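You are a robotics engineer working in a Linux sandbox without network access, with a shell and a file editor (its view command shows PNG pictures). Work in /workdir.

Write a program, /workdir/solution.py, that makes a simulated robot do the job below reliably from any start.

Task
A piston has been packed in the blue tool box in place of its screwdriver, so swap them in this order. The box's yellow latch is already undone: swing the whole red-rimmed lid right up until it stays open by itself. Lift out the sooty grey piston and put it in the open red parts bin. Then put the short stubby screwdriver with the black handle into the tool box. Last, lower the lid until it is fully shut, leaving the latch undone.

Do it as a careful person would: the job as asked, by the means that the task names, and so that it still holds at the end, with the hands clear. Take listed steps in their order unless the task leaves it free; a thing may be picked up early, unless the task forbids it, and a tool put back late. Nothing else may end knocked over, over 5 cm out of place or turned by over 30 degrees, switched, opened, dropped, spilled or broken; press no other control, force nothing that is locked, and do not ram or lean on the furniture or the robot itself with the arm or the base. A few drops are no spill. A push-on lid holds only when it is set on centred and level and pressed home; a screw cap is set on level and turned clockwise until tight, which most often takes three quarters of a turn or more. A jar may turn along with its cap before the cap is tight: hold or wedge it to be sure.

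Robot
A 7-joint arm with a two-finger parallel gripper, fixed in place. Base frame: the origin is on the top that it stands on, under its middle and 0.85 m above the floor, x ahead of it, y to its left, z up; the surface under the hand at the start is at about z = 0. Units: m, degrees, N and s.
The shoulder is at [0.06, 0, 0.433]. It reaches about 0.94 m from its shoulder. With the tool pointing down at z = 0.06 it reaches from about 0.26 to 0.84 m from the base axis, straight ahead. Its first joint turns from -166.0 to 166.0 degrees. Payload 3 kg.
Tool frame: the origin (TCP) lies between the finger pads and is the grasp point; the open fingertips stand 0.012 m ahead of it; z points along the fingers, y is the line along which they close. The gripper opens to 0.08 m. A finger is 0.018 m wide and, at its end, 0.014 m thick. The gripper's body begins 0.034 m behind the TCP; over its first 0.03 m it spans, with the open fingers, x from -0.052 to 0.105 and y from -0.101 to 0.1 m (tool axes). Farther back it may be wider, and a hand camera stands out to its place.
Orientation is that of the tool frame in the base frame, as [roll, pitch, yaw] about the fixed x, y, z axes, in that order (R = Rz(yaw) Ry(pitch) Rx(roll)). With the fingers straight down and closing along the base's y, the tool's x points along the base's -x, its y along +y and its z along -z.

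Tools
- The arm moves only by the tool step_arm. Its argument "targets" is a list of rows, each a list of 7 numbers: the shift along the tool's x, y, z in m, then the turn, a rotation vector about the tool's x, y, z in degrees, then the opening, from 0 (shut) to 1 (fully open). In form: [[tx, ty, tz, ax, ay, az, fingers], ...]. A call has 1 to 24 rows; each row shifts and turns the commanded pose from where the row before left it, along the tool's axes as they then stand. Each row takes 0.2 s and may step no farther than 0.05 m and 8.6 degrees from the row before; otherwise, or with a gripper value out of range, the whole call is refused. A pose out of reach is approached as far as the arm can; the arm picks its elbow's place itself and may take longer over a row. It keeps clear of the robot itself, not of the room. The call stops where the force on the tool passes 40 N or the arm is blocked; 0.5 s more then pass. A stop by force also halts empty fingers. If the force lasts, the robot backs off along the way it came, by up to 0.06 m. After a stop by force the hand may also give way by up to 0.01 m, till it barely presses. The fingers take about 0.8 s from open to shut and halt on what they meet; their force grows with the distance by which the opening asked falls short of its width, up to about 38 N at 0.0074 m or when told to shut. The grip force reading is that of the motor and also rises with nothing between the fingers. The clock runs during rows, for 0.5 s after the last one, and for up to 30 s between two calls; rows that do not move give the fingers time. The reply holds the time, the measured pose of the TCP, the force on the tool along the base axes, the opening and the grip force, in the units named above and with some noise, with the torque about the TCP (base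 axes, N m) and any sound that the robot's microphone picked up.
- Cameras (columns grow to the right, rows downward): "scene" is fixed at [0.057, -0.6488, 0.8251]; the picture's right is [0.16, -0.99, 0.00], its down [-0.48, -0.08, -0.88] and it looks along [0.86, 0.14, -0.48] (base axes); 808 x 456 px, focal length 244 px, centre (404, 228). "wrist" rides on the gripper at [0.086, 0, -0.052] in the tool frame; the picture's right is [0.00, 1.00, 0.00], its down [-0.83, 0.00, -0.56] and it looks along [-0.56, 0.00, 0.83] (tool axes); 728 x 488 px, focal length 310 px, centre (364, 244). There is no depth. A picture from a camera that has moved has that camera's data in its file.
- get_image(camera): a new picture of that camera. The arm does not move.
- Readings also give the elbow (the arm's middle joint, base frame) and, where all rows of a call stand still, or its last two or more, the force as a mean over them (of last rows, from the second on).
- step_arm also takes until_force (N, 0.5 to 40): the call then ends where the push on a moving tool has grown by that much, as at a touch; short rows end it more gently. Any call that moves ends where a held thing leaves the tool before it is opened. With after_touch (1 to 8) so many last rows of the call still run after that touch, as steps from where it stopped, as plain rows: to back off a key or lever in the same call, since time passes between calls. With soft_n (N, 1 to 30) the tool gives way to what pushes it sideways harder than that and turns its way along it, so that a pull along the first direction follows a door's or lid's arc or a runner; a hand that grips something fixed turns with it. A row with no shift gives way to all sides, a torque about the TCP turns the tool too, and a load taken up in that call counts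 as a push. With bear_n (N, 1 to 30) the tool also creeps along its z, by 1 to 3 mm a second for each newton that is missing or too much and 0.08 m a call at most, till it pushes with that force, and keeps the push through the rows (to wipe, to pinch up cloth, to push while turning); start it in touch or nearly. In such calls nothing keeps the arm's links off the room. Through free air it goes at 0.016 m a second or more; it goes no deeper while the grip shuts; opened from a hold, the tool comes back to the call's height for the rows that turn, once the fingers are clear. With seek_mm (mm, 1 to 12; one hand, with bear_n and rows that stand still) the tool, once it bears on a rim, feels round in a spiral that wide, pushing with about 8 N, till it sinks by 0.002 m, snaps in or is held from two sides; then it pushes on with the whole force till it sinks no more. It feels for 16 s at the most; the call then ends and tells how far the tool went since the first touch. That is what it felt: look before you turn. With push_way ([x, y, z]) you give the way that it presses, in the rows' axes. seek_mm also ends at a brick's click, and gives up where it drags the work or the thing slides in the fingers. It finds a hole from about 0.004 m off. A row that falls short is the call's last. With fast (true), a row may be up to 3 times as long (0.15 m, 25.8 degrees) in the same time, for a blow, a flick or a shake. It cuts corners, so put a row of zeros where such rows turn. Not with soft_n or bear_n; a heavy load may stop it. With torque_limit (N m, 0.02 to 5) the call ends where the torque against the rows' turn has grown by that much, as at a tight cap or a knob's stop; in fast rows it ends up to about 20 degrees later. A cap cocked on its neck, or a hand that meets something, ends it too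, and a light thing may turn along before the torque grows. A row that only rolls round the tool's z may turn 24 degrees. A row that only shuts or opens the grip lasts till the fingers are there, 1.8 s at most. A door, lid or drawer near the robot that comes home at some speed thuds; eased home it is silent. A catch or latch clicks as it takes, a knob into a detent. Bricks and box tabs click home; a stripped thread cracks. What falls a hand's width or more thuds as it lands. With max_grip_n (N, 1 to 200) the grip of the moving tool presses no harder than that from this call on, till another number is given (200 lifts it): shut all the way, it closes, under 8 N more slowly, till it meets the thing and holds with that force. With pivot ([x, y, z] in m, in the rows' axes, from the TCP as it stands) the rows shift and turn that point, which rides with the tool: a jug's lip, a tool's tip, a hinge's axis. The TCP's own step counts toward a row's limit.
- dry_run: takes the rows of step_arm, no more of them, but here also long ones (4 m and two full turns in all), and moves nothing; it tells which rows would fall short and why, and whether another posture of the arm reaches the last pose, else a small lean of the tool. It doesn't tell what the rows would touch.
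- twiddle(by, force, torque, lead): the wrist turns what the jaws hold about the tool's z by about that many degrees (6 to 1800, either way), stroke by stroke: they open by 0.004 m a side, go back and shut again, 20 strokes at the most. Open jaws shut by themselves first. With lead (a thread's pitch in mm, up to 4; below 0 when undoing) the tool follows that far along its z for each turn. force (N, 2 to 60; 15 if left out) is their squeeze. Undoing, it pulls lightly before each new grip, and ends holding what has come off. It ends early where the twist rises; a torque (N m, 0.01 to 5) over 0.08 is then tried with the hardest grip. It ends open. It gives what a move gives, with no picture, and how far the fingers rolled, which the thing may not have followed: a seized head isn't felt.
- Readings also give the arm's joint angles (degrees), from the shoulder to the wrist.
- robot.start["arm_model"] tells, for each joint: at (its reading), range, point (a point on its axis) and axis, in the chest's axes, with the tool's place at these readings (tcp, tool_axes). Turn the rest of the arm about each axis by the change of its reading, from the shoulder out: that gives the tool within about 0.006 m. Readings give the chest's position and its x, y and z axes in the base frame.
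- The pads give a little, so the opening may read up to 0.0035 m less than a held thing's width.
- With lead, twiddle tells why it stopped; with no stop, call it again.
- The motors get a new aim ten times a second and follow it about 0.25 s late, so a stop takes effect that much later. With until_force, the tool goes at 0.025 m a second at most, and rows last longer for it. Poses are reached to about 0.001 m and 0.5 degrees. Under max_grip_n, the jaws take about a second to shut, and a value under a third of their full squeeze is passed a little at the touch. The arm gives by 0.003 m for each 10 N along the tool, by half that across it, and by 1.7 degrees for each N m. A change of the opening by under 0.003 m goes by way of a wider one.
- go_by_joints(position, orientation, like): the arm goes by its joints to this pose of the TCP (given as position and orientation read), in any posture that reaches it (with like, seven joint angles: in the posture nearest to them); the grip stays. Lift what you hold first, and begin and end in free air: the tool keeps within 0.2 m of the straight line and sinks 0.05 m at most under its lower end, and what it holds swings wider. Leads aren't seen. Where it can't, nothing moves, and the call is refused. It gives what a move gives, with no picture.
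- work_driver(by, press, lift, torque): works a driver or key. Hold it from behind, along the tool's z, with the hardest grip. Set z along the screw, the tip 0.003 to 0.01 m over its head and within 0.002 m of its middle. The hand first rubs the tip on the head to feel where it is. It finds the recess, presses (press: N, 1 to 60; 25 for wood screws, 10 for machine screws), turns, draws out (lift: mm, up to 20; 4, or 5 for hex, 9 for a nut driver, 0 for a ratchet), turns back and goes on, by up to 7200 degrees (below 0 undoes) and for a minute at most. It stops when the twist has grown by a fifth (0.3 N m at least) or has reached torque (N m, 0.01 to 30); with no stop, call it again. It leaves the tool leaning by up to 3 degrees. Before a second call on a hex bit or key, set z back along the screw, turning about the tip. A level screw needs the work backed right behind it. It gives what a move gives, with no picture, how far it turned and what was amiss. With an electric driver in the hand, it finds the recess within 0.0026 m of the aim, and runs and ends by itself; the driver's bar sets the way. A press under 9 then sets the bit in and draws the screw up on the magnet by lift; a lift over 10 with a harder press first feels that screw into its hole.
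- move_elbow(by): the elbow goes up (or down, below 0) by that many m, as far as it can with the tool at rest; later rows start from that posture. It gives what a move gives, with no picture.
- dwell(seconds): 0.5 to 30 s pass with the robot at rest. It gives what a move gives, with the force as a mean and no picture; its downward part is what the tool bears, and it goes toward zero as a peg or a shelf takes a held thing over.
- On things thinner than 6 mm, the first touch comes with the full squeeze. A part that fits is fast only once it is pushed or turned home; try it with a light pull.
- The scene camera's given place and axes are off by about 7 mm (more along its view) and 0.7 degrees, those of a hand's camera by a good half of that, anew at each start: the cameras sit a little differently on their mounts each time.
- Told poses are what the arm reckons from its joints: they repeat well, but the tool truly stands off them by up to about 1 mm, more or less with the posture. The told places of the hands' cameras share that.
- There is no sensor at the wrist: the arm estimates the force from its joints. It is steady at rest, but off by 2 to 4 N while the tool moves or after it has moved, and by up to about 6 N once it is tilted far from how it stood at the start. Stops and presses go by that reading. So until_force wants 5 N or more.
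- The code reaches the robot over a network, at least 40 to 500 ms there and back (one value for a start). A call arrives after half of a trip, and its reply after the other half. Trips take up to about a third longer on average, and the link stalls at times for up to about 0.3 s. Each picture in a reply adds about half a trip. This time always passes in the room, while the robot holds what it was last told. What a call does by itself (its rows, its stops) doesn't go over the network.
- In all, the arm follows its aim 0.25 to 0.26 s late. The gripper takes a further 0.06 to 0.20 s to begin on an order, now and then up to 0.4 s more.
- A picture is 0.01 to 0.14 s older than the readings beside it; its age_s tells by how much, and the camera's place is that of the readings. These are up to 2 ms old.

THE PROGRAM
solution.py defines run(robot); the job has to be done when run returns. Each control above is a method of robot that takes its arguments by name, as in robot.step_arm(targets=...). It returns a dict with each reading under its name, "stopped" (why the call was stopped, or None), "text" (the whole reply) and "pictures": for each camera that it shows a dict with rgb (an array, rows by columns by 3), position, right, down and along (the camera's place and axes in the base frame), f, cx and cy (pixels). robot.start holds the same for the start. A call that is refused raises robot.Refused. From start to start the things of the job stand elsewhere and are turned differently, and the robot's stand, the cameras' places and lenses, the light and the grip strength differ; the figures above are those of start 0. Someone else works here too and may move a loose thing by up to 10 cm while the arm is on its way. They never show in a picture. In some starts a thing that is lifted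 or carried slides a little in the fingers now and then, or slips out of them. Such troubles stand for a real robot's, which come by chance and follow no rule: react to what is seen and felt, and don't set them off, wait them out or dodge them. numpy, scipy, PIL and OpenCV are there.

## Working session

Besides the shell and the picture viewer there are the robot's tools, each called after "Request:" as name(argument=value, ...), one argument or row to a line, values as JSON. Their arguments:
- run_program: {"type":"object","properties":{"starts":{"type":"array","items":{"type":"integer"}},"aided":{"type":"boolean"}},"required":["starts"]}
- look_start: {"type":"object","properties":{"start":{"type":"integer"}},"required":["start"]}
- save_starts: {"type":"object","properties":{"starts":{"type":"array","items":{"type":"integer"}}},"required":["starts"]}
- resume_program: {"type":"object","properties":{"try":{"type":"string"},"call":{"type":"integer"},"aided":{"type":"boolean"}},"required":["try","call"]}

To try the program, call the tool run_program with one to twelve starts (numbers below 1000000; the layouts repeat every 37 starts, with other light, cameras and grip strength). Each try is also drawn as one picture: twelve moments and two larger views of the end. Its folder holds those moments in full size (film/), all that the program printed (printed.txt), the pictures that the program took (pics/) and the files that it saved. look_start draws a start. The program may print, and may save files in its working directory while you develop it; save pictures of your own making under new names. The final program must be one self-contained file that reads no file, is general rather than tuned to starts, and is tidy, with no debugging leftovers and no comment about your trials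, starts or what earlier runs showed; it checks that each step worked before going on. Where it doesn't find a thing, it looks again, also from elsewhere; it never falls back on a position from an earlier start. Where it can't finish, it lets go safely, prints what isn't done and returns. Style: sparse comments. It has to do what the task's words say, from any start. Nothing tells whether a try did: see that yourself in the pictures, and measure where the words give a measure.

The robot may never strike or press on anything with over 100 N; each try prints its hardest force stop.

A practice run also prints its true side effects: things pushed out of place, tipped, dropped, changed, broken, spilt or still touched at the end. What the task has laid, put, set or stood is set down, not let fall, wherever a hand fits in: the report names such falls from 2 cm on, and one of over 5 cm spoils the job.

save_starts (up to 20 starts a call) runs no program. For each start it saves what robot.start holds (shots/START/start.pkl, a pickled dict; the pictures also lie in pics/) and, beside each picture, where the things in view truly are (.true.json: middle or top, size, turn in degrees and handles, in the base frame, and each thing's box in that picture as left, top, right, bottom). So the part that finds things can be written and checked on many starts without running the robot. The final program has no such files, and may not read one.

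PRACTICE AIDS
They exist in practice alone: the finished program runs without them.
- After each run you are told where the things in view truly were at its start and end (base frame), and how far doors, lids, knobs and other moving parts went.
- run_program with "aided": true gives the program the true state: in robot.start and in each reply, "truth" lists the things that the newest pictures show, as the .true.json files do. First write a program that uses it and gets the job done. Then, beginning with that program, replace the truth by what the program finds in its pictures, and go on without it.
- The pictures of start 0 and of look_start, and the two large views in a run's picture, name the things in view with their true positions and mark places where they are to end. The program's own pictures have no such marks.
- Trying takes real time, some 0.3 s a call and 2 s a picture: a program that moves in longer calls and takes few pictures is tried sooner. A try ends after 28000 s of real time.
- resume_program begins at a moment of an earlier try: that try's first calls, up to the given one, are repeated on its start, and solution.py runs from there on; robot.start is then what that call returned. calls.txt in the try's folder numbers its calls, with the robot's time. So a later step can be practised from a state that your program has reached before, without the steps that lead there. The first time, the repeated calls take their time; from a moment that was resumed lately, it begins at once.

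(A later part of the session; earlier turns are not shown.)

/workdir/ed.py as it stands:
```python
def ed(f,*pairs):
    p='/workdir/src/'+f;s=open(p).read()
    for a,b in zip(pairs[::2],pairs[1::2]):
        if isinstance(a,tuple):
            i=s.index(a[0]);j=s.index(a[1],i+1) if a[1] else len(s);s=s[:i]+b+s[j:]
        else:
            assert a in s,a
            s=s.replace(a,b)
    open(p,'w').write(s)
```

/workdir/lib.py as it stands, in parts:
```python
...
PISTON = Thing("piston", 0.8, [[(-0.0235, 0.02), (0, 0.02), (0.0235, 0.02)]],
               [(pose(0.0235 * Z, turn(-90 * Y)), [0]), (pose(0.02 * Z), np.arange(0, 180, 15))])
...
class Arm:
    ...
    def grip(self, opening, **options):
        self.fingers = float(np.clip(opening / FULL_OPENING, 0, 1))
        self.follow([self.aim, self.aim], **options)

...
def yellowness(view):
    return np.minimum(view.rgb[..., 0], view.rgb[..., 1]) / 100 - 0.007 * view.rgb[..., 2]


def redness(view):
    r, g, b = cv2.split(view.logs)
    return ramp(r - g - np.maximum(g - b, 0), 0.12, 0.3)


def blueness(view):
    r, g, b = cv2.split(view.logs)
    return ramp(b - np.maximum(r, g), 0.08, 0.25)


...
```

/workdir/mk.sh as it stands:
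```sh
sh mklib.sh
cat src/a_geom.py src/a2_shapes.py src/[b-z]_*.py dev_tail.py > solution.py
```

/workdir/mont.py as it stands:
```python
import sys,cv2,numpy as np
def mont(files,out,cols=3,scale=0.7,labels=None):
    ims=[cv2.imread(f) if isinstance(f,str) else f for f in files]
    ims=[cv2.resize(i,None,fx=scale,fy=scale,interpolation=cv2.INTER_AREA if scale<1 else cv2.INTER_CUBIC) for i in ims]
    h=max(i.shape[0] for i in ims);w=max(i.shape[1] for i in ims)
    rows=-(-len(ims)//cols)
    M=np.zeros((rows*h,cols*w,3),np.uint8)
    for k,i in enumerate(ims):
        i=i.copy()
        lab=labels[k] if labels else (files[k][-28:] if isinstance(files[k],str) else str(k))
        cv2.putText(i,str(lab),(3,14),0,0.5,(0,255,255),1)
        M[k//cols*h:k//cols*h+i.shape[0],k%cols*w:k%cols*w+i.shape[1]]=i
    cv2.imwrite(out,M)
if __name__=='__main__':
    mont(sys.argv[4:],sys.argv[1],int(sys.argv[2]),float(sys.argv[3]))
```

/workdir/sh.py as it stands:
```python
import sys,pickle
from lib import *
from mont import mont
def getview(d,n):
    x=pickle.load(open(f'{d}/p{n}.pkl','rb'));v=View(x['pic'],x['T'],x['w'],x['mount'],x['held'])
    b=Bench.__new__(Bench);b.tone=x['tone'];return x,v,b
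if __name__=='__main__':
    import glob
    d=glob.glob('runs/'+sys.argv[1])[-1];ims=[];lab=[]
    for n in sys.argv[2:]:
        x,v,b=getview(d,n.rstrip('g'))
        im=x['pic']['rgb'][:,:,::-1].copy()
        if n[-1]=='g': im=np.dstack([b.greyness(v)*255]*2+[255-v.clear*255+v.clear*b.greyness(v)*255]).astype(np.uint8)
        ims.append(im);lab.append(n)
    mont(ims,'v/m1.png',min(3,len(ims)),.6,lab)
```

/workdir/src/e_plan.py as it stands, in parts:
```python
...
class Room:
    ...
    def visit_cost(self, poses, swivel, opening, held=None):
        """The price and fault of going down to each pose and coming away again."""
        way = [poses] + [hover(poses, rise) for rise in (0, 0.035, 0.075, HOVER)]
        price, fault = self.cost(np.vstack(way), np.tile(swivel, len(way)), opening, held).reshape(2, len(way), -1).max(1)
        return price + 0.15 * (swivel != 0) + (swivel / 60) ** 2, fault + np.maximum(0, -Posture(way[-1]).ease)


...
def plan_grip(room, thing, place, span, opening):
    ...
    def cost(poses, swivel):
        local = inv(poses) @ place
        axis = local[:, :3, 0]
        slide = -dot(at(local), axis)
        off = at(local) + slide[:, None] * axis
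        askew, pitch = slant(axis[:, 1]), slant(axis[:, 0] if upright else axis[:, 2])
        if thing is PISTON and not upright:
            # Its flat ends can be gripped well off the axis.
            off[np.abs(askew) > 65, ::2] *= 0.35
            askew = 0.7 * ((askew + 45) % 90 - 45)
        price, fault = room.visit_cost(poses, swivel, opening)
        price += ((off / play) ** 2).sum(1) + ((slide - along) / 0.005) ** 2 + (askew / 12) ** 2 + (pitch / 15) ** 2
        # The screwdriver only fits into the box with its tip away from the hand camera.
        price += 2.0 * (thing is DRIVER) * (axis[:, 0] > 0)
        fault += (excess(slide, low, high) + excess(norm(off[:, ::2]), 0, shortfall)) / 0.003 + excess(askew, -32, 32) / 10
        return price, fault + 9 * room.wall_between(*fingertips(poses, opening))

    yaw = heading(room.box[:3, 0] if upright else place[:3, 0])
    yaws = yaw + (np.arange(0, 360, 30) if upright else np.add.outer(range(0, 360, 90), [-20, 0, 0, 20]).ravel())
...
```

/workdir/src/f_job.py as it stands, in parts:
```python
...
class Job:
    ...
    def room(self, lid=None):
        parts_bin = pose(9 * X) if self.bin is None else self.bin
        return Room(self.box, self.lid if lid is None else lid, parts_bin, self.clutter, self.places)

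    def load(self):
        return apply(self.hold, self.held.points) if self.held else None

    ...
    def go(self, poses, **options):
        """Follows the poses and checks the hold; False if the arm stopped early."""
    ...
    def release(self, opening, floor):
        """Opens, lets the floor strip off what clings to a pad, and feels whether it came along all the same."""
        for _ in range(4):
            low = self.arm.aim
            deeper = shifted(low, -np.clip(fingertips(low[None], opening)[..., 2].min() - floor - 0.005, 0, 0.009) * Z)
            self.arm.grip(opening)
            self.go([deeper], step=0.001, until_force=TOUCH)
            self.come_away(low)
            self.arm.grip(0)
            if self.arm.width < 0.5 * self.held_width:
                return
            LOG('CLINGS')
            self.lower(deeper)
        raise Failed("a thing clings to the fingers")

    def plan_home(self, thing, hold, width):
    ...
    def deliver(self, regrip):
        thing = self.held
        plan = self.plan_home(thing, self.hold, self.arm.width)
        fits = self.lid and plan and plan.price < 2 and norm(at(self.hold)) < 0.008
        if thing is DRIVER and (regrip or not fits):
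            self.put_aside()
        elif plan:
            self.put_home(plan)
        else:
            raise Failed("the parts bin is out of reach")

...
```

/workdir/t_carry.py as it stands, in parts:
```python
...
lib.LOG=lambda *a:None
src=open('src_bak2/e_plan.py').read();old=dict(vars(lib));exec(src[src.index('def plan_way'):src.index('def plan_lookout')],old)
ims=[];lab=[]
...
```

```bash
cd /workdir && grep -v -E "^chest|^joints allow|truth stub|grey|^grip_f" runs/039_start207/log.txt | awk '/^4[6-9][0-9] /{p=1} /^503 /{p=0} /^614 /{p=1} /^660 /{p=0} p' | cut -c1-120 | grep -v -E "way|drift|^stopped" | tail -42
```

```text
471    truth sooty piston [0.628, 0.005, 0.02] -16.0 90
471   search 0.9855 0.0000 -17.7 0.6476 0.2235 0.0418 -61.5 13.3 15.7
471   search 0.0236 0.0000 -0.0000 0.6268 0.0044 0.0201 -16.1 10.4 35.0
488 elbow -0.0000 -0.0004
488 look 27 0.6366 0.0013 0.1549 -16.4
488    truth sooty piston [0.628, 0.005, 0.02] -16.0 90
488 pick piston 0.0005 -0.0004 0.0000 0.0000 0.6265 0.0041 0.0200 74.1
497 lowered -0.0007 -0.0009 -0.0000 -1.3 -0.2000 0.9000
499 gripped 0.0345 0.0002 0.0000 0.0004 0.0000 1.0000 -0.0000 -1.6 0.2000 0.6000
501 STOP clock: 501.1
position: [0.6373, 0.0006, 0.061]
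orientation: [-179.6, -36.6, 163.4]
wrist_force: [-2.2, 1.4, 2.9]
wrist_torque: [-0.12, -0.23, -0.03]
grip_width: 0.037
joint angles: [-2.5, 60.0, 0.0, 79.9, 8.2, 76.1, 9.4]
elbow: [0.375, -0.014, 0.52]
stops so far: 1, the hardest at 40 N
614   search 1.1 0.0000 -21.3 0.6615 0.2234 0.0436 -66.2 13.2 9.8
614   search 1.2 0.0000 -21.4 0.6738 0.1654 0.0441 105.2 -18.0 4.6
614   search 1.6 0.0000 -0.0000 0.6532 0.1634 0.0482 97.0 -17.4 13.5
614   carry 3.1 10 10 10 18 18 18 18 18 18 18 18 18 18 18 16 16 15 15 15 13 13 13 13 13 13 12 12 18
633 elbow 0.0000 25.0
634 elbow 0.0000 13.0
636 elbow 0.0000 -0.0651
639 elbow 0.0000 -1.3
642 elbow 0.0000 0.5979
647 elbow 0.0000 0.0658
650 elbow -21.3 -19.7
650 look 39 0.6645 0.2197 0.1806 -65.9
650    truth sooty piston [0.655, 0.234, 0.154] -145.0 142
650 put 0.8259 0.0016 -0.0000 0.0000 0.3867
657 STOP clock: 657.2
position: [0.6657, 0.2174, 0.0613]
orientation: [-176.2, -16.0, 113.5]
wrist_force: [-2.4, -2.0, 0.4]
wrist_torque: [0.14, -0.25, -0.14]
grip_width: 0.0385
joint angles: [36.5, 57.2, -22.4, 91.4, 48.4, 49.6, 51.7]
elbow: [0.3259, 0.157, 0.5399]
stops so far: 1, the hardest at 40 N
659 lowered 0.0039 -0.0043 0.0177 -2.6 -1.5 0.2000
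```

```bash
cd /workdir && cat > e.py <<'E'
from ed import ed
ed('f_job.py','plan = self.plan_home(thing, self.hold, self.arm.width)','plan = self.plan_home(thing, self.hold, max(self.arm.width, np.ptp(self.load()[:, 1])))',
'''        for _ in range(4):
            low = self.arm.aim''','''        for wider in (0, 0.004, 0.008, 0.016):
            low = self.arm.aim''',
'''            self.arm.grip(opening)
            self.go([deeper]''','''            self.arm.grip(opening + wider)
            self.go([deeper]''')
ed('e_plan.py',
('        if thing is PISTON and not upright:','        price += ((off / play)'),
'''        price, fault = room.visit_cost(poses, swivel, opening)
        if thing is PISTON and not upright:
            # Its ends can be gripped well off the axis, but one of them is hollow.
            by_ends = np.abs(askew) > 65
            off[by_ends, ::2] *= 0.35
            price += 2.0 * by_ends
            askew = 0.7 * ((askew + 45) % 90 - 45)
''')
E
python e.py && sh mk.sh && grep -n -A16 "askew, pitch = " src/e_plan.py | cut -c1-110
```

```text
252:        askew, pitch = slant(axis[:, 1]), slant(axis[:, 0] if upright else axis[:, 2])
253-        price, fault = room.visit_cost(poses, swivel, opening)
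254-        if thing is PISTON and not upright:
255-            # Its ends can be gripped well off the axis, but one of them is hollow.
256-            by_ends = np.abs(askew) > 65
257-            off[by_ends, ::2] *= 0.35
258-            price += 2.0 * by_ends
259-            askew = 0.7 * ((askew + 45) % 90 - 45)
260-        price += ((off / play) ** 2).sum(1) + ((slide - along) / 0.005) ** 2 + (askew / 12) ** 2 + (pitch 
261-        # The screwdriver only fits into the box with its tip away from the hand camera.
262-        price += 2.0 * (thing is DRIVER) * (axis[:, 0] > 0)
263-        fault += (excess(slide, low, high) + excess(norm(off[:, ::2]), 0, shortfall)) / 0.003 + excess(ask
264-        return price, fault + 9 * room.wall_between(*fingertips(poses, opening))
265-
266-    yaw = heading(room.box[:3, 0] if upright else place[:3, 0])
267-    yaws = yaw + (np.arange(0, 360, 30) if upright else np.add.outer(range(0, 360, 90), [-20, 0, 0, 20]).r
268-    return search(cost, seeds(room, [apply(place, along * X) + 0.002 * Z], yaws), opening, 0.007)
```

Request:
run_program(
  starts=[211,213,215,216,217,219,220,243],
)

```text
start 211: the program ran to its end; ended at 284 s after 119 calls; force stops 0; side effects: none; picture: runs/040_start211/film.png
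truly, at the start (base frame, m): tool box lid middle [0.55, 0.004, 0.096], turned to -0.0 degrees (shut 0.0, open 100.0); stubby screwdriver middle [0.757, -0.025, 0.017], turned -22.0 degrees; yellow latch middle [0.529, -0.093, 0.102], turned to 79.8 degrees (shut 0.0, open 80.0); left red clip middle [0.574, -0.066, 0.104], turned to -0.0 degrees (shut 0.0, open 80.0); clear organiser cover middle [0.551, 0.004, 0.118], turned to -0.0 degrees (shut 0.0, open 85.0); right red clip middle [0.624, -0.066, 0.104], turned to -0.0 degrees (shut 0.0, open 80.0)
truly, at the end (base frame, m): tool box lid middle [0.553, 0.004, 0.096], turned to -0.0 degrees (shut 0.0, open 100.0); clear organiser cover middle [0.554, 0.004, 0.118], turned to -0.0 degrees (shut 0.0, open 85.0); left red clip middle [0.577, -0.065, 0.104], turned to 0.0 degrees (shut 0.0, open 80.0); yellow latch middle [0.531, -0.092, 0.102], turned to 79.5 degrees (shut 0.0, open 80.0); right red clip middle [0.627, -0.066, 0.104], turned to 0.0 degrees (shut 0.0, open 80.0); blue tool box middle [0.553, 0.0, 0.044], turned 0.0 degrees; open grease tin middle [0.59, 0.16, 0.018], turned 0.0 degrees; new air filter middle [0.45, 0.15, 0.027], turned 4.0 degrees; measuring jug middle [0.47, 0.3, 0.073], turned 20.0 degrees; new spark plug middle [0.28, 0.16, 0.044], turned 0.0 degrees; parts bin middle [0.821, 0.196, 0.063], turned 52.0 degrees; spark plug stand middle [0.28, 0.16, 0.011], turned 0.0 degrees
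truly, parts that move: tool box lid turns from 0 (shut) to 100 (open) degrees: -0 at the start, -0 to 100 on the way, -0 at the end; yellow latch turns from 0 (shut) to 80 (open) degrees: 79.8 at the start, 78.8 to 80 on the way, 79.5 at the end; left red clip turns from 0 (shut) to 80 (open) degrees: -0 at the start, -0 to -0 on the way, 0 at the end; clear organiser cover turns from 0 (shut) to 85 (open) degrees: -0 at the start, -0 to 0.4 on the way, -0 at the end; right red clip turns from 0 (shut) to 80 (open) degrees: -0 at the start, -0 to -0 on the way, 0 at the end; degreaser bottle trigger turns from 0 (shut) to 20 (open) degrees: -0 at the start, -0 to -0 on the way, -0 at the end; kitchen scale tare button slides from 0 (shut) to 2 (open) mm: -0 at the start, -0 to -0 on the way, -0 at the end

start 213: the program ran to its end; ended at 32 s after 22 calls; force stops 0; side effects: none; picture: runs/040_start213/film.png
truly, at the start (base frame, m): tool box lid middle [0.55, 0.004, 0.096], turned to -0.0 degrees (shut 0.0, open 100.0); stubby screwdriver middle [0.732, -0.017, 0.017], turned 5.0 degrees; degreaser bottle trigger middle [0.241, 0.29, 0.18], turned to -0.0 degrees (shut 0.0, open 20.0); bottom right small-parts cabinet drawer middle [0.196, 0.545, 0.449], slid to 0.0 (shut 0.0, open 0.125); third right small-parts cabinet drawer middle [0.196, 0.545, 0.522], slid to 0.0 (shut 0.0, open 0.125); degreaser bottle middle [0.27, 0.3, 0.112], turned 20.0 degrees; second right small-parts cabinet drawer middle [0.196, 0.545, 0.595], slid to 0.0 (shut 0.0, open 0.125); bottom third small-parts cabinet drawer middle [0.099, 0.545, 0.449], slid to 0.0 (shut 0.0, open 0.125); third third small-parts cabinet drawer middle [0.099, 0.545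, 0.522], slid to 0.0 (shut 0.0, open 0.125); measuring jug middle [0.47, 0.3, 0.073], turned 20.0 degrees; new spark plug middle [0.28, 0.16, 0.044], turned 0.0 degrees; second third small-parts cabinet drawer middle [0.099, 0.545, 0.595], slid to 0.0 (shut 0.0, open 0.125); new air filter middle [0.45, 0.15, 0.027], turned 4.0 degrees; spark plug stand middle [0.28, 0.16, 0.011], turned 0.0 degrees
truly, at the end (base frame, m): tool box lid middle [0.55, 0.004, 0.096], turned to -0.0 degrees (shut 0.0, open 100.0); stubby screwdriver middle [0.732, -0.017, 0.017], turned 5.0 degrees; measuring jug middle [0.47, 0.3, 0.073], turned 20.0 degrees; lid middle [0.59, 0.51, 0.216], turned 10.0 degrees; degreaser bottle trigger middle [0.241, 0.29, 0.18], turned to -0.0 degrees (shut 0.0, open 20.0); degreaser bottle middle [0.27, 0.3, 0.112], turned 20.0 degrees; new air filter middle [0.45, 0.15, 0.027], turned 4.0 degrees; open grease tin middle [0.59, 0.16, 0.018], turned 0.0 degrees; kitchen scale tare button middle [0.405, 0.404, 0.019], slid to -0.0 (shut 0.0, open 0.002); clear organiser cover middle [0.551, 0.004, 0.118], turned to -0.0 degrees (shut 0.0, open 85.0); motor oil bottle middle [0.59, 0.51, 0.112], turned 10.0 degrees; new spark plug middle [0.28, 0.16, 0.044], turned 0.0 degrees; parts bin middle [0.751, 0.205, 0.063], turned 5.0 degrees; spark plug stand middle [0.28, 0.16, 0.011], turned 0.0 degrees; blue tool box middle [0.55, 0.0, 0.044], turned 0.0 degrees; kitchen scale middle [0.35, 0.49, 0.009], turned 0.0 degrees
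truly, parts that move: tool box lid turns from 0 (shut) to 100 (open) degrees: -0 at the start, -0 to -0 on the way, -0 at the end; degreaser bottle trigger turns from 0 (shut) to 20 (open) degrees: -0 at the start, -0 to -0 on the way, -0 at the end; bottom right small-parts cabinet drawer slides from 0 (shut) to 125 (open) mm: 0 at the start, 0 to 0 on the way, 0 at the end; third right small-parts cabinet drawer slides from 0 (shut) to 125 (open) mm: 0 at the start, 0 to 0 on the way, 0 at the end; second right small-parts cabinet drawer slides from 0 (shut) to 125 (open) mm: 0 at the start, 0 to 0 on the way, 0 at the end; bottom third small-parts cabinet drawer slides from 0 (shut) to 125 (open) mm: 0 at the start, 0 to 0 on the way, 0 at the end; third third small-parts cabinet drawer slides from 0 (shut) to 125 (open) mm: 0 at the start, 0 to 0 on the way, 0 at the end; second third small-parts cabinet drawer slides from 0 (shut) to 125 (open) mm: 0 at the start, 0 to 0 on the way, 0 at the end
Stopped because the tool box was not found. Not done: open the lid; put the piston into the parts bin; put the screwdriver into the tool box; shut the lid.

start 215: the program ran to its end; ended at 32 s after 16 calls; force stops 0; side effects: none; picture: runs/040_start215/film.png
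truly, at the start (base frame, m): tool box lid middle [0.392, -0.386, 0.096], turned to -0.0 degrees (shut 0.0, open 100.0); parts bin top [0.731, -0.421, 0.004], turned -149.0 degrees; stubby screwdriver middle [0.61, -0.677, 0.017], turned 23.0 degrees; degreaser bottle trigger middle [0.375, 0.034, 0.18], turned to -0.0 degrees (shut 0.0, open 20.0); measuring jug middle [0.544, -0.12, 0.073], turned -25.0 degrees; degreaser bottle middle [0.403, 0.021, 0.112], turned -25.0 degrees; new air filter middle [0.424, -0.212, 0.027], turned -41.0 degrees; new spark plug middle [0.311, -0.085, 0.044], turned -45.0 degrees; clear organiser cover middle [0.392, -0.387, 0.118], turned to -0.0 degrees (shut 0.0, open 85.0); spark plug stand middle [0.311, -0.085, 0.011], turned -45.0 degrees; lid middle [0.778, -0.057, 0.216], turned -35.0 degrees; kitchen scale tare button middle [0.572, -0.001, 0.019], slid to -0.0 (shut 0.0, open 0.002); open grease tin middle [0.53, -0.304, 0.018], turned -45.0 degrees; bottom right small-parts cabinet drawer middle [0.524, 0.247, 0.449], slid to 0.0 (shut 0.0, open 0.125); left red clip middle [0.36, -0.453, 0.104], turned to -0.0 degrees (shut 0.0, open 80.0); blue tool box middle [0.389, -0.389, 0.044], turned -45.0 degrees
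truly, at the end (base frame, m): tool box lid middle [0.392, -0.386, 0.096], turned to -0.0 degrees (shut 0.0, open 100.0); parts bin top [0.731, -0.421, 0.004], turned -149.0 degrees; stubby screwdriver middle [0.61, -0.677, 0.017], turned 23.0 degrees; measuring jug middle [0.544, -0.12, 0.073], turned -25.0 degrees; lid middle [0.778, -0.057, 0.216], turned -35.0 degrees; clear organiser cover middle [0.392, -0.387, 0.118], turned to -0.0 degrees (shut 0.0, open 85.0); new air filter middle [0.424, -0.212, 0.027], turned -41.0 degrees; open grease tin middle [0.53, -0.304, 0.018], turned -45.0 degrees; degreaser bottle trigger middle [0.375, 0.034, 0.18], turned to -0.0 degrees (shut 0.0, open 20.0); degreaser bottle middle [0.403, 0.021, 0.112], turned -25.0 degrees; motor oil bottle middle [0.778, -0.057, 0.112], turned -35.0 degrees; blue tool box middle [0.389, -0.389, 0.044], turned -45.0 degrees; kitchen scale tare button middle [0.572, -0.001, 0.019], slid to -0.0 (shut 0.0, open 0.002); left red clip middle [0.36, -0.453, 0.104], turned to -0.0 degrees (shut 0.0, open 80.0); right red clip middle [0.395, -0.488, 0.104], turned to -0.0 degrees (shut 0.0, open 80.0); new spark plug middle [0.311, -0.085, 0.044], turned -45.0 degrees
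truly, parts that move: tool box lid turns from 0 (shut) to 100 (open) degrees: -0 at the start, -0 to -0 on the way, -0 at the end; degreaser bottle trigger turns from 0 (shut) to 20 (open) degrees: -0 at the start, -0 to -0 on the way, -0 at the end; clear organiser cover turns from 0 (shut) to 85 (open) degrees: -0 at the start, -0 to -0 on the way, -0 at the end; kitchen scale tare button slides from 0 (shut) to 2 (open) mm: -0 at the start, -0 to -0 on the way, -0 at the end; bottom right small-parts cabinet drawer slides from 0 (shut) to 125 (open) mm: 0 at the start, 0 to 0 on the way, 0 at the end; left red clip turns from 0 (shut) to 80 (open) degrees: -0 at the start, -0 to -0 on the way, -0 at the end; ultrasonic bath power button slides from 0 (shut) to 2 (open) mm: -0 at the start, -0 to -0 on the way, -0 at the end; ultrasonic bath timer knob turns from 0 (shut) to 270 (open) degrees: 0 at the start, 0 to 0 on the way, 0 at the end
Stopped because the arm was stopped. Not done: open the lid; put the piston into the parts bin; put the screwdriver into the tool box; shut the lid.

start 216: the program ran to its end; ended at 327 s after 128 calls; force stops 0; side effects: none; picture: runs/040_start216/film.png
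truly, at the start (base frame, m): tool box lid middle [0.55, 0.004, 0.096], turned to -0.0 degrees (shut 0.0, open 100.0); stubby screwdriver middle [0.864, -0.033, 0.017], turned -124.0 degrees; yellow latch middle [0.529, -0.093, 0.102], turned to 79.8 degrees (shut 0.0, open 80.0); clear organiser cover middle [0.551, 0.004, 0.118], turned to -0.0 degrees (shut 0.0, open 85.0); left red clip middle [0.574, -0.066, 0.104], turned to -0.0 degrees (shut 0.0, open 80.0); right red clip middle [0.624, -0.066, 0.104], turned to -0.0 degrees (shut 0.0, open 80.0); blue tool box middle [0.55, 0.0, 0.044], turned 0.0 degrees
truly, at the end (base frame, m): tool box lid middle [0.545, 0.018, 0.096], turned to -0.0 degrees (shut 0.0, open 100.0); clear organiser cover middle [0.547, 0.018, 0.118], turned to -0.0 degrees (shut 0.0, open 85.0); left red clip middle [0.566, -0.052, 0.104], turned to 0.0 degrees (shut 0.0, open 80.0); yellow latch middle [0.52, -0.077, 0.102], turned to 79.9 degrees (shut 0.0, open 80.0); right red clip middle [0.616, -0.055, 0.104], turned to 0.0 degrees (shut 0.0, open 80.0); blue tool box middle [0.545, 0.015, 0.044], turned -3.0 degrees; new air filter middle [0.45, 0.15, 0.027], turned 4.0 degrees; open grease tin middle [0.59, 0.16, 0.018], turned 0.0 degrees; measuring jug middle [0.47, 0.3, 0.073], turned 20.0 degrees; new spark plug middle [0.28, 0.16, 0.044], turned 0.0 degrees; parts bin middle [0.798, 0.207, 0.063], turned 14.0 degrees; spark plug stand middle [0.28, 0.16, 0.011], turned 0.0 degrees; degreaser bottle trigger middle [0.241, 0.29, 0.18], turned to -0.0 degrees (shut 0.0, open 20.0)
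truly, parts that move: tool box lid turns from 0 (shut) to 100 (open) degrees: -0 at the start, -0 to 100 on the way, -0 at the end; yellow latch turns from 0 (shut) to 80 (open) degrees: 79.8 at the start, 79.1 to 80 on the way, 79.9 at the end; clear organiser cover turns from 0 (shut) to 85 (open) degrees: -0 at the start, -0 to 0.4 on the way, -0 at the end; left red clip turns from 0 (shut) to 80 (open) degrees: -0 at the start, -0 to -0 on the way, 0 at the end; right red clip turns from 0 (shut) to 80 (open) degrees: -0 at the start, -0 to -0 on the way, 0 at the end; degreaser bottle trigger turns from 0 (shut) to 20 (open) degrees: -0 at the start, -0 to -0 on the way, -0 at the end; kitchen scale tare button slides from 0 (shut) to 2 (open) mm: -0 at the start, -0 to -0 on the way, -0 at the end

start 217: the program ran to its end; ended at 415 s after 178 calls; force stops 0; side effects: none; picture: runs/040_start217/film.png
truly, at the start (base frame, m): tool box lid middle [0.45, 0.004, 0.096], turned to -0.0 degrees (shut 0.0, open 100.0); stubby screwdriver middle [0.837, 0.111, 0.017], turned -116.0 degrees; clear organiser cover middle [0.451, 0.004, 0.118], turned to -0.0 degrees (shut 0.0, open 85.0); left red clip middle [0.474, -0.066, 0.104], turned to -0.0 degrees (shut 0.0, open 80.0); right red clip middle [0.524, -0.066, 0.104], turned to -0.0 degrees (shut 0.0, open 80.0); yellow latch middle [0.429, -0.093, 0.102], turned to 79.8 degrees (shut 0.0, open 80.0); new air filter middle [0.35, 0.15, 0.027], turned 4.0 degrees; measuring jug middle [0.37, 0.3, 0.073], turned 20.0 degrees; blue tool box middle [0.45, 0.0, 0.044], turned 0.0 degrees; open grease tin middle [0.49, 0.16, 0.018], turned 0.0 degrees; new spark plug middle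 [0.18, 0.16, 0.044], turned 0.0 degrees; degreaser bottle middle [0.17, 0.3, 0.112], turned 20.0 degrees; parts bin middle [0.62, 0.27, 0.063], turned 0.0 degrees; lid middle [0.49, 0.51, 0.216], turned 10.0 degrees; spark plug stand middle [0.18, 0.16, 0.011], turned 0.0 degrees
truly, at the end (base frame, m): tool box lid middle [0.447, 0.001, 0.096], turned to -0.0 degrees (shut 0.0, open 100.0); sooty piston middle [0.588, 0.257, 0.028], turned -79.0 degrees; parts bin top [0.62, 0.27, 0.004], turned 0.0 degrees; clear organiser cover middle [0.449, 0.001, 0.118], turned to -0.0 degrees (shut 0.0, open 85.0); left red clip middle [0.471, -0.068, 0.104], turned to -0.0 degrees (shut 0.0, open 80.0); yellow latch middle [0.426, -0.095, 0.102], turned to 79.4 degrees (shut 0.0, open 80.0); right red clip middle [0.521, -0.068, 0.104], turned to -0.0 degrees (shut 0.0, open 80.0); blue tool box middle [0.447, -0.002, 0.044], turned 0.0 degrees; new air filter middle [0.35, 0.15, 0.027], turned 4.0 degrees; open grease tin middle [0.49, 0.16, 0.018], turned 0.0 degrees; measuring jug middle [0.37, 0.3, 0.073], turned 20.0 degrees; new spark plug middle [0.18, 0.16, 0.044], turned 0.0 degrees; parts bin middle [0.62, 0.27, 0.063], turned 0.0 degrees; spark plug stand middle [0.18, 0.16, 0.011], turned 0.0 degrees
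truly, parts that move: tool box lid turns from 0 (shut) to 100 (open) degrees: -0 at the start, -0 to 100 on the way, -0 at the end; clear organiser cover turns from 0 (shut) to 85 (open) degrees: -0 at the start, -0 to 0.4 on the way, -0 at the end; left red clip turns from 0 (shut) to 80 (open) degrees: -0 at the start, -0 to -0 on the way, -0 at the end; right red clip turns from 0 (shut) to 80 (open) degrees: -0 at the start, -0 to -0 on the way, -0 at the end; yellow latch turns from 0 (shut) to 80 (open) degrees: 79.8 at the start, 77.4 to 79.9 on the way, 79.4 at the end; kitchen scale tare button slides from 0 (shut) to 2 (open) mm: -0 at the start, -0 to -0 on the way, -0 at the end

start 219: the program ran to its end; ended at 265 s after 112 calls; force stops 0; side effects: none; picture: runs/040_start219/film.png
truly, at the start (base frame, m): tool box lid middle [0.45, 0.004, 0.096], turned to -0.0 degrees (shut 0.0, open 100.0); stubby screwdriver middle [0.912, -0.092, 0.017], turned -28.0 degrees; clear organiser cover middle [0.451, 0.004, 0.118], turned to -0.0 degrees (shut 0.0, open 85.0); left red clip middle [0.474, -0.066, 0.104], turned to -0.0 degrees (shut 0.0, open 80.0); right red clip middle [0.524, -0.066, 0.104], turned to -0.0 degrees (shut 0.0, open 80.0); yellow latch middle [0.429, -0.093, 0.102], turned to 79.8 degrees (shut 0.0, open 80.0); blue tool box middle [0.45, 0.0, 0.044], turned 0.0 degrees; open grease tin middle [0.49, 0.16, 0.018], turned 0.0 degrees; new air filter middle [0.35, 0.15, 0.027], turned 4.0 degrees; measuring jug middle [0.37, 0.3, 0.073], turned 20.0 degrees
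truly, at the end (base frame, m): tool box lid middle [0.45, 0.001, 0.096], turned to -0.0 degrees (shut 0.0, open 100.0); sooty piston middle [0.851, 0.155, 0.028], turned 39.0 degrees; clear organiser cover middle [0.451, 0.001, 0.118], turned to -0.0 degrees (shut 0.0, open 85.0); left red clip middle [0.473, -0.068, 0.104], turned to -0.0 degrees (shut 0.0, open 80.0); yellow latch middle [0.428, -0.095, 0.102], turned to 78.6 degrees (shut 0.0, open 80.0); right red clip middle [0.523, -0.069, 0.104], turned to 0.0 degrees (shut 0.0, open 80.0); blue tool box middle [0.45, -0.002, 0.044], turned -1.0 degrees; new air filter middle [0.35, 0.15, 0.027], turned 4.0 degrees; open grease tin middle [0.49, 0.16, 0.018], turned 0.0 degrees; measuring jug middle [0.37, 0.3, 0.073], turned 20.0 degrees; new spark plug middle [0.18, 0.16, 0.044], turned 0.0 degrees; spark plug stand middle [0.18, 0.16, 0.011], turned 0.0 degrees
truly, parts that move: tool box lid turns from 0 (shut) to 100 (open) degrees: -0 at the start, -0 to 100 on the way, -0 at the end; clear organiser cover turns from 0 (shut) to 85 (open) degrees: -0 at the start, -0 to 0.4 on the way, -0 at the end; left red clip turns from 0 (shut) to 80 (open) degrees: -0 at the start, -0 to -0 on the way, -0 at the end; right red clip turns from 0 (shut) to 80 (open) degrees: -0 at the start, -0 to -0 on the way, 0 at the end; yellow latch turns from 0 (shut) to 80 (open) degrees: 79.8 at the start, 75 to 79.8 on the way, 78.6 at the end; kitchen scale tare button slides from 0 (shut) to 2 (open) mm: -0 at the start, -0 to -0 on the way, -0 at the end

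start 220: the program ran to its end; ended at 332 s after 128 calls; force stops 0; side effects: none; picture: runs/040_start220/film.png
truly, at the start (base frame, m): tool box lid middle [0.55, 0.004, 0.096], turned to -0.0 degrees (shut 0.0, open 100.0); stubby screwdriver middle [0.769, 0.023, 0.017], turned 1.0 degrees; yellow latch middle [0.529, -0.093, 0.102], turned to 79.8 degrees (shut 0.0, open 80.0); left red clip middle [0.574, -0.066, 0.104], turned to -0.0 degrees (shut 0.0, open 80.0); clear organiser cover middle [0.551, 0.004, 0.118], turned to -0.0 degrees (shut 0.0, open 85.0); right red clip middle [0.624, -0.066, 0.104], turned to -0.0 degrees (shut 0.0, open 80.0); blue tool box middle [0.55, 0.0, 0.044], turned 0.0 degrees
truly, at the end (base frame, m): tool box lid middle [0.543, 0.015, 0.096], turned to -0.0 degrees (shut 0.0, open 100.0); sooty piston middle [0.819, 0.278, 0.028], turned 74.0 degrees; clear organiser cover middle [0.545, 0.015, 0.118], turned to -0.0 degrees (shut 0.0, open 85.0); left red clip middle [0.563, -0.056, 0.104], turned to 0.0 degrees (shut 0.0, open 80.0); yellow latch middle [0.516, -0.08, 0.102], turned to 79.5 degrees (shut 0.0, open 80.0); right red clip middle [0.613, -0.06, 0.104], turned to 0.0 degrees (shut 0.0, open 80.0); blue tool box middle [0.543, 0.011, 0.044], turned -4.0 degrees; new air filter middle [0.45, 0.15, 0.027], turned 4.0 degrees; open grease tin middle [0.59, 0.16, 0.018], turned 0.0 degrees; measuring jug middle [0.47, 0.3, 0.073], turned 20.0 degrees; new spark plug middle [0.28, 0.16, 0.044], turned 0.0 degrees; parts bin middle [0.769, 0.233, 0.063], turned 177.0 degrees; spark plug stand middle [0.28, 0.16, 0.011], turned 0.0 degrees; degreaser bottle trigger middle [0.241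, 0.29, 0.18], turned to -0.0 degrees (shut 0.0, open 20.0)
truly, parts that move: tool box lid turns from 0 (shut) to 100 (open) degrees: -0 at the start, -0 to 100 on the way, -0 at the end; yellow latch turns from 0 (shut) to 80 (open) degrees: 79.8 at the start, 79.5 to 80 on the way, 79.5 at the end; left red clip turns from 0 (shut) to 80 (open) degrees: -0 at the start, -0 to -0 on the way, 0 at the end; clear organiser cover turns from 0 (shut) to 85 (open) degrees: -0 at the start, -0 to 0.4 on the way, -0 at the end; right red clip turns from 0 (shut) to 80 (open) degrees: -0 at the start, -0 to -0 on the way, 0 at the end; kitchen scale tare button slides from 0 (shut) to 2 (open) mm: -0 at the start, -0 to -0 on the way, -0 at the end; degreaser bottle trigger turns from 0 (shut) to 20 (open) degrees: -0 at the start, -0 to -0 on the way, -0 at the end

start 243: the program ran to its end; ended at 240 s after 104 calls; force stops 0; side effects: none; picture: runs/040_start243/film.png
truly, at the start (base frame, m): tool box lid middle [0.45, 0.004, 0.096], turned to -0.0 degrees (shut 0.0, open 100.0); parts bin top [0.734, 0.207, 0.004], turned -47.0 degrees; stubby screwdriver middle [0.855, -0.097, 0.017], turned -148.0 degrees; clear organiser cover middle [0.451, 0.004, 0.118], turned to -0.0 degrees (shut 0.0, open 85.0); yellow latch middle [0.429, -0.093, 0.102], turned to 79.8 degrees (shut 0.0, open 80.0); left red clip middle [0.474, -0.066, 0.104], turned to -0.0 degrees (shut 0.0, open 80.0); right red clip middle [0.524, -0.066, 0.104], turned to -0.0 degrees (shut 0.0, open 80.0); blue tool box middle [0.45, 0.0, 0.044], turned 0.0 degrees
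truly, at the end (base frame, m): tool box lid middle [0.45, 0.003, 0.096], turned to -0.0 degrees (shut 0.0, open 100.0); sooty piston middle [0.682, 0.221, 0.028], turned -137.0 degrees; parts bin top [0.734, 0.207, 0.004], turned -47.0 degrees; clear organiser cover middle [0.452, 0.003, 0.118], turned to -0.0 degrees (shut 0.0, open 85.0); left red clip middle [0.474, -0.067, 0.104], turned to 0.0 degrees (shut 0.0, open 80.0); yellow latch middle [0.429, -0.094, 0.102], turned to 79.6 degrees (shut 0.0, open 80.0); right red clip middle [0.524, -0.067, 0.104], turned to -0.0 degrees (shut 0.0, open 80.0); blue tool box middle [0.45, -0.001, 0.044], turned 0.0 degrees; open grease tin middle [0.49, 0.16, 0.018], turned 0.0 degrees; new air filter middle [0.35, 0.15, 0.027], turned 4.0 degrees; measuring jug middle [0.37, 0.3, 0.073], turned 20.0 degrees; new spark plug middle [0.18, 0.16, 0.044], turned 0.0 degrees; spark plug stand middle [0.18, 0.16, 0.011], turned 0.0 degrees
truly, parts that move: tool box lid turns from 0 (shut) to 100 (open) degrees: -0 at the start, -0 to 100 on the way, -0 at the end; clear organiser cover turns from 0 (shut) to 85 (open) degrees: -0 at the start, -0 to 0.4 on the way, -0 at the end; yellow latch turns from 0 (shut) to 80 (open) degrees: 79.8 at the start, 78.9 to 80 on the way, 79.6 at the end; left red clip turns from 0 (shut) to 80 (open) degrees: -0 at the start, -0 to -0 on the way, 0 at the end; right red clip turns from 0 (shut) to 80 (open) degrees: -0 at the start, -0 to -0 on the way, -0 at the end; kitchen scale tare button slides from 0 (shut) to 2 (open) mm: -0 at the start, -0 to -0 on the way, -0 at the end; degreaser bottle trigger turns from 0 (shut) to 20 (open) degrees: -0 at the start, -0 to -0 on the way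, -0 at the end
```

```bash
cd /workdir; grep -v -E "^chest|^joints allow" runs/040_start213/log.txt | cut -c1-140; echo; grep -v -E "^chest|^joints allow" runs/040_start215/log.txt | cut -c1-260 | tail -22; grep -n -A48 "^def spot_shut_box" src/d_find.py
```

```text
0 guess 0.5570 -0.0160 0.0000 0.8153
0 elbow 0.0000 -15.3
0 elbow 0.0000 0.1397
0 elbow 0.0000 -0.1090
8 look 1 0.5570 -0.0160 0.3199 -1.6
8 shut 0.6093 0.2696
10 look 2 0.4198 -0.0003 0.3600 -0.0956
10 guess 0.5150 0.0260 0.0000 0.5942
12 look 3 0.5151 0.0263 0.3190 2.9
12 shut 0.5275 0.3391
18 elbow 0.0000 0.2511
18 look 4 0.2967 -0.2974 0.3597 -45.0
18 guess 0.4170 -0.1000 0.0000 0.5274
20 look 5 0.4172 -0.0995 0.3200 -13.7
20 shut 0.6209 0.3581
26 elbow 0.0000 -9.4
28 elbow 0.0000 -0.6399
28 look 6 0.2969 0.2970 0.3595 45.0
28 guess 0.4940 0.2710 0.0000 0.5277
30 look 7 0.4939 0.2711 0.3190 28.8
30 shut 0.5984 0.2807

4 look 2 0.4203 0.0005 0.3610 -0.2000
4 guess 0.4660 -0.3380 0.0000 0.6211
9 elbow 0.0000 -0.4230
9 look 3 0.4658 -0.3385 0.3195 -36.0
9 shut 0.4996 0.2754
12 look 4 0.2966 -0.2969 0.3600 -45.1
12 guess 0.5360 -0.2120 0.0000 0.5012
15 look 5 0.5360 -0.2118 0.3200 -21.7
15 shut 0.6103 0.3262
20 STOP clock: 20.4
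position: [0.3272, 0.2286, 0.3538]
orientation: [177.9, -5.6, -144.5]
wrist_force: [1.0, 0.5, -0.6]
wrist_torque: [0.09, 0.11, 0.18]
grip_width: 0.08
grip_force: 0.0
joint angles: [5.4, -30.5, 34.4, 155.1, 22.1, 58.7, -13.1]
elbow: [-0.046, 0.037, 0.7402]
the wrist leant on something, up to 41 N
hardest press of base, trunk or arm so far: 37 N
stops so far: 1
stopped in row 22: the arm was blocked (hand on something outside); the commanded pose is now the measured one 0.0263 -0.0697 0.0085
149:def spot_shut_box(view):
150-    """A rough pose from the yellow label and latch on the reddish lid."""
151-    def marks(x, y):
152-        return (contrast(within(x, y, -0.071, -0.011, -0.041, 0.009), within(x, y, -0.11, 0.11, -0.06, 0.06))
153-                + contrast(within(x, y, -0.046, 0.004, -0.125, -0.075), within(x, y, -0.11, 0.07, -0.15, -0.06))) / 2
154-
155-    def lid(x, y):
156-        return contrast(within(x, y, -0.12, 0.12, -0.066, 0.07), within(x, y, -0.15, 0.15, -0.1, 0.1))
157-
158-    grid = level_grid((0.3, 0), 0.8, 0.007, 0.118)
159-    pink = ramp(view.rgb[..., 0] - view.rgb[..., 1], 15, 55) * ramp(view.rgb[..., 1], 60, 100) / 2
160-    layers = [(view.sample(yellowness(view) * view.clear, grid), marks), (view.sample(pink * view.clear, grid), lid)]
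161-    shown = cv2.blur(view.sample(view.clear, grid), (21, 21)) > 0.7
162-    return scan(grid, layers, 0.19, np.arange(0, 360, 7.5), allowed=shown)[0]
163-
164-
165-def find_shut_box(views):
166-    masks = [view.clear for view in views]
167-    guesses = sorted(map(spot_shut_box, views), key=lambda guess: -guess[1])[:2]
168-    T, score = max((fit_edges(views, masks, shut_box_edges, T, 0.012, 6) for T, _ in guesses), key=lambda fit: fit[1])
169-    LOG('shut', guesses[0][1], score)
170-    return T if score > 0.55 and guesses[0][1] > 0.3 else None
171-
172-
173-def find_open_box(views, near):
174-    def tub(x, y):
175-        return contrast(within(x, y, -0.12, 0.12, -0.063, 0.071), within(x, y, -0.14, 0.14, -0.083, 0.091))
176-
177-    def lid(x, y):
178-        return 0.3 * contrast(within(x, y, -0.11, 0.11, 0.08, 0.12), within(x, y, -0.11, 0.11, -0.11, -0.07))
179-
180-    masks = [view.clear for view in views]
181-    grid = level_grid(near, 0.32, 0.005, BOX_RIM)
182-    layers = [(from_above(views, masks, blueness, grid)[0], tub), (from_above(views, masks, redness, grid)[0], lid)]
183-    (T, match), = scan(grid, layers, 0.18, np.arange(0, 360, 5))
184-    T, score = fit_edges(views, masks, open_box_edges, T)
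185-    LOG('open', match, score)
186-    return T if match > 0.6 and score > 0.55 else None
187-
188-
189-def find_bin(views, near, blockers, before=None):
190-    def footprint(x, y):
191-        w, n, _ = BIN_SIZE
192-        return contrast(within(x, y, -w, w, -n, n), within(x, y, -w - 0.02, w + 0.02, -n - 0.02, n + 0.02))
193-
194-    masks = [unblocked(view, blockers) for view in views]
195-    grid = level_grid(near, 0.55, 0.005, 0.0)
196-    red, other = 0, 0
197-    for view, mask in zip(views, masks):
```

```bash
cd /workdir && python - <<'E'
from sh import *
ims=[];lab=[]
for d,n in (('040_start213',1),('040_start215',3),('040_start211',1)):
    x,v,b=getview('runs/'+d,n)
    ims.append(x['pic']['rgb'][:,:,::-1].copy());lab.append(d)
for d,n in (('040_start213',1),('040_start215',3),('040_start211',1)):
    x,v,b=getview('runs/'+d,n)
    ims.append(np.uint8(np.dstack([blueness(v),yellowness(v),redness(v)])*255));lab.append(d)
mont(ims,'v/m1.png',3,.6,lab)
E
sed -n 1,75p src/c_view.py
```

```text
# ---------------------------------------------------------------- pictures

def blur(image, sigma):
    return cv2.GaussianBlur(image, (0, 0), sigma)


def disc(radius):
    return cv2.getStructuringElement(cv2.MORPH_ELLIPSE, (2 * radius + 1, 2 * radius + 1))


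def level_grid(middle, half, cell, z):
    ticks = np.arange(-half, half + cell / 2, cell)
    x, y = np.meshgrid(middle[0] + ticks, middle[1] + ticks)
    return np.dstack([x, y, np.full_like(x, z)])


class View:
    """A picture with its camera; `hand`, `width` and `held` blank out the fingers and what they hold."""

    def __init__(self, picture, hand=None, width=FULL_OPENING, mount=np.eye(4), held=None):
        self.rgb = np.asarray(picture["rgb"], np.float32)
        self.focal, self.centre = picture["f"], np.array([picture["cx"], picture["cy"]]) - 0.5
        axes = np.column_stack([picture["right"], picture["down"], picture["along"]])
        self.told = pose(picture["position"], Rotation.from_matrix(axes).as_matrix())
        self.hand, self.width, self.held = hand, width, held
        self.logs = np.log(blur(self.rgb, 0.8) + 6)
        self.remount(mount)

    def remount(self, mount):
        self.camera = self.told @ mount
        self.eye = at(self.camera)
        hidden = np.zeros(self.rgb.shape[:2], np.uint8)
        if self.hand is not None:
            for side, (low, high) in itertools.product((1, -1), FINGER_PARTS):
                hidden |= self.outline(apply(self.hand, (corners(low, high) + self.width / 2 * Y) * [1, side, 1]))
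            hidden[-20:] = 1
        if self.held is not None:
            hidden |= self.outline(apply(self.hand, self.held))
        self.clear = 1 - cv2.dilate(hidden, disc(8)).astype(np.float32)

    def project(self, points):
        local = (points - self.eye) @ self.camera[:3, :3]
        return self.centre + self.focal * local[..., :2] / np.maximum(local[..., 2:], 0.005)

    def ground(self, pixels, z, camera=None):
        camera = self.camera if camera is None else camera
        slope = (np.asarray(pixels) - self.centre) / self.focal
        ray = slope @ camera[:3, :2].T + camera[:3, 2]
        return at(camera) + ray * (z - camera[2, 3]) / np.minimum(ray[..., 2:], -1e-3)

    def outline(self, points):
        mask = np.zeros(self.rgb.shape[:2], np.uint8)
        hull = cv2.convexHull(np.clip(self.project(points) * 8, -1e5, 1e5).round().astype(np.int32))
        return cv2.fillConvexPoly(mask, hull, 1, shift=3)

    def sample(self, image, points):
        return lookup(image, self.project(points))


def lookup(image, pixels):
    grid = np.clip(pixels, -9, 9999).astype(np.float32).reshape(-1, pixels.shape[-2], 2)
    return cv2.remap(image, grid, None, cv2.INTER_LINEAR).reshape(pixels.shape[:-1] + image.shape[2:])


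def peak_offset(before, top, after):
    return 0.5 * (before - after) / min(before - 2 * top + after, -1e-9)


def bench_matches(views, middle):
    """Pixel pairs that show the same spot of the bench top."""
    cell, half, play = 0.0015, 14, 18
    grid = level_grid(middle, 0.5, cell, 0.0)
    maps = []
    for view in views:
        top = view.sample(view.logs.mean(2), grid)
```

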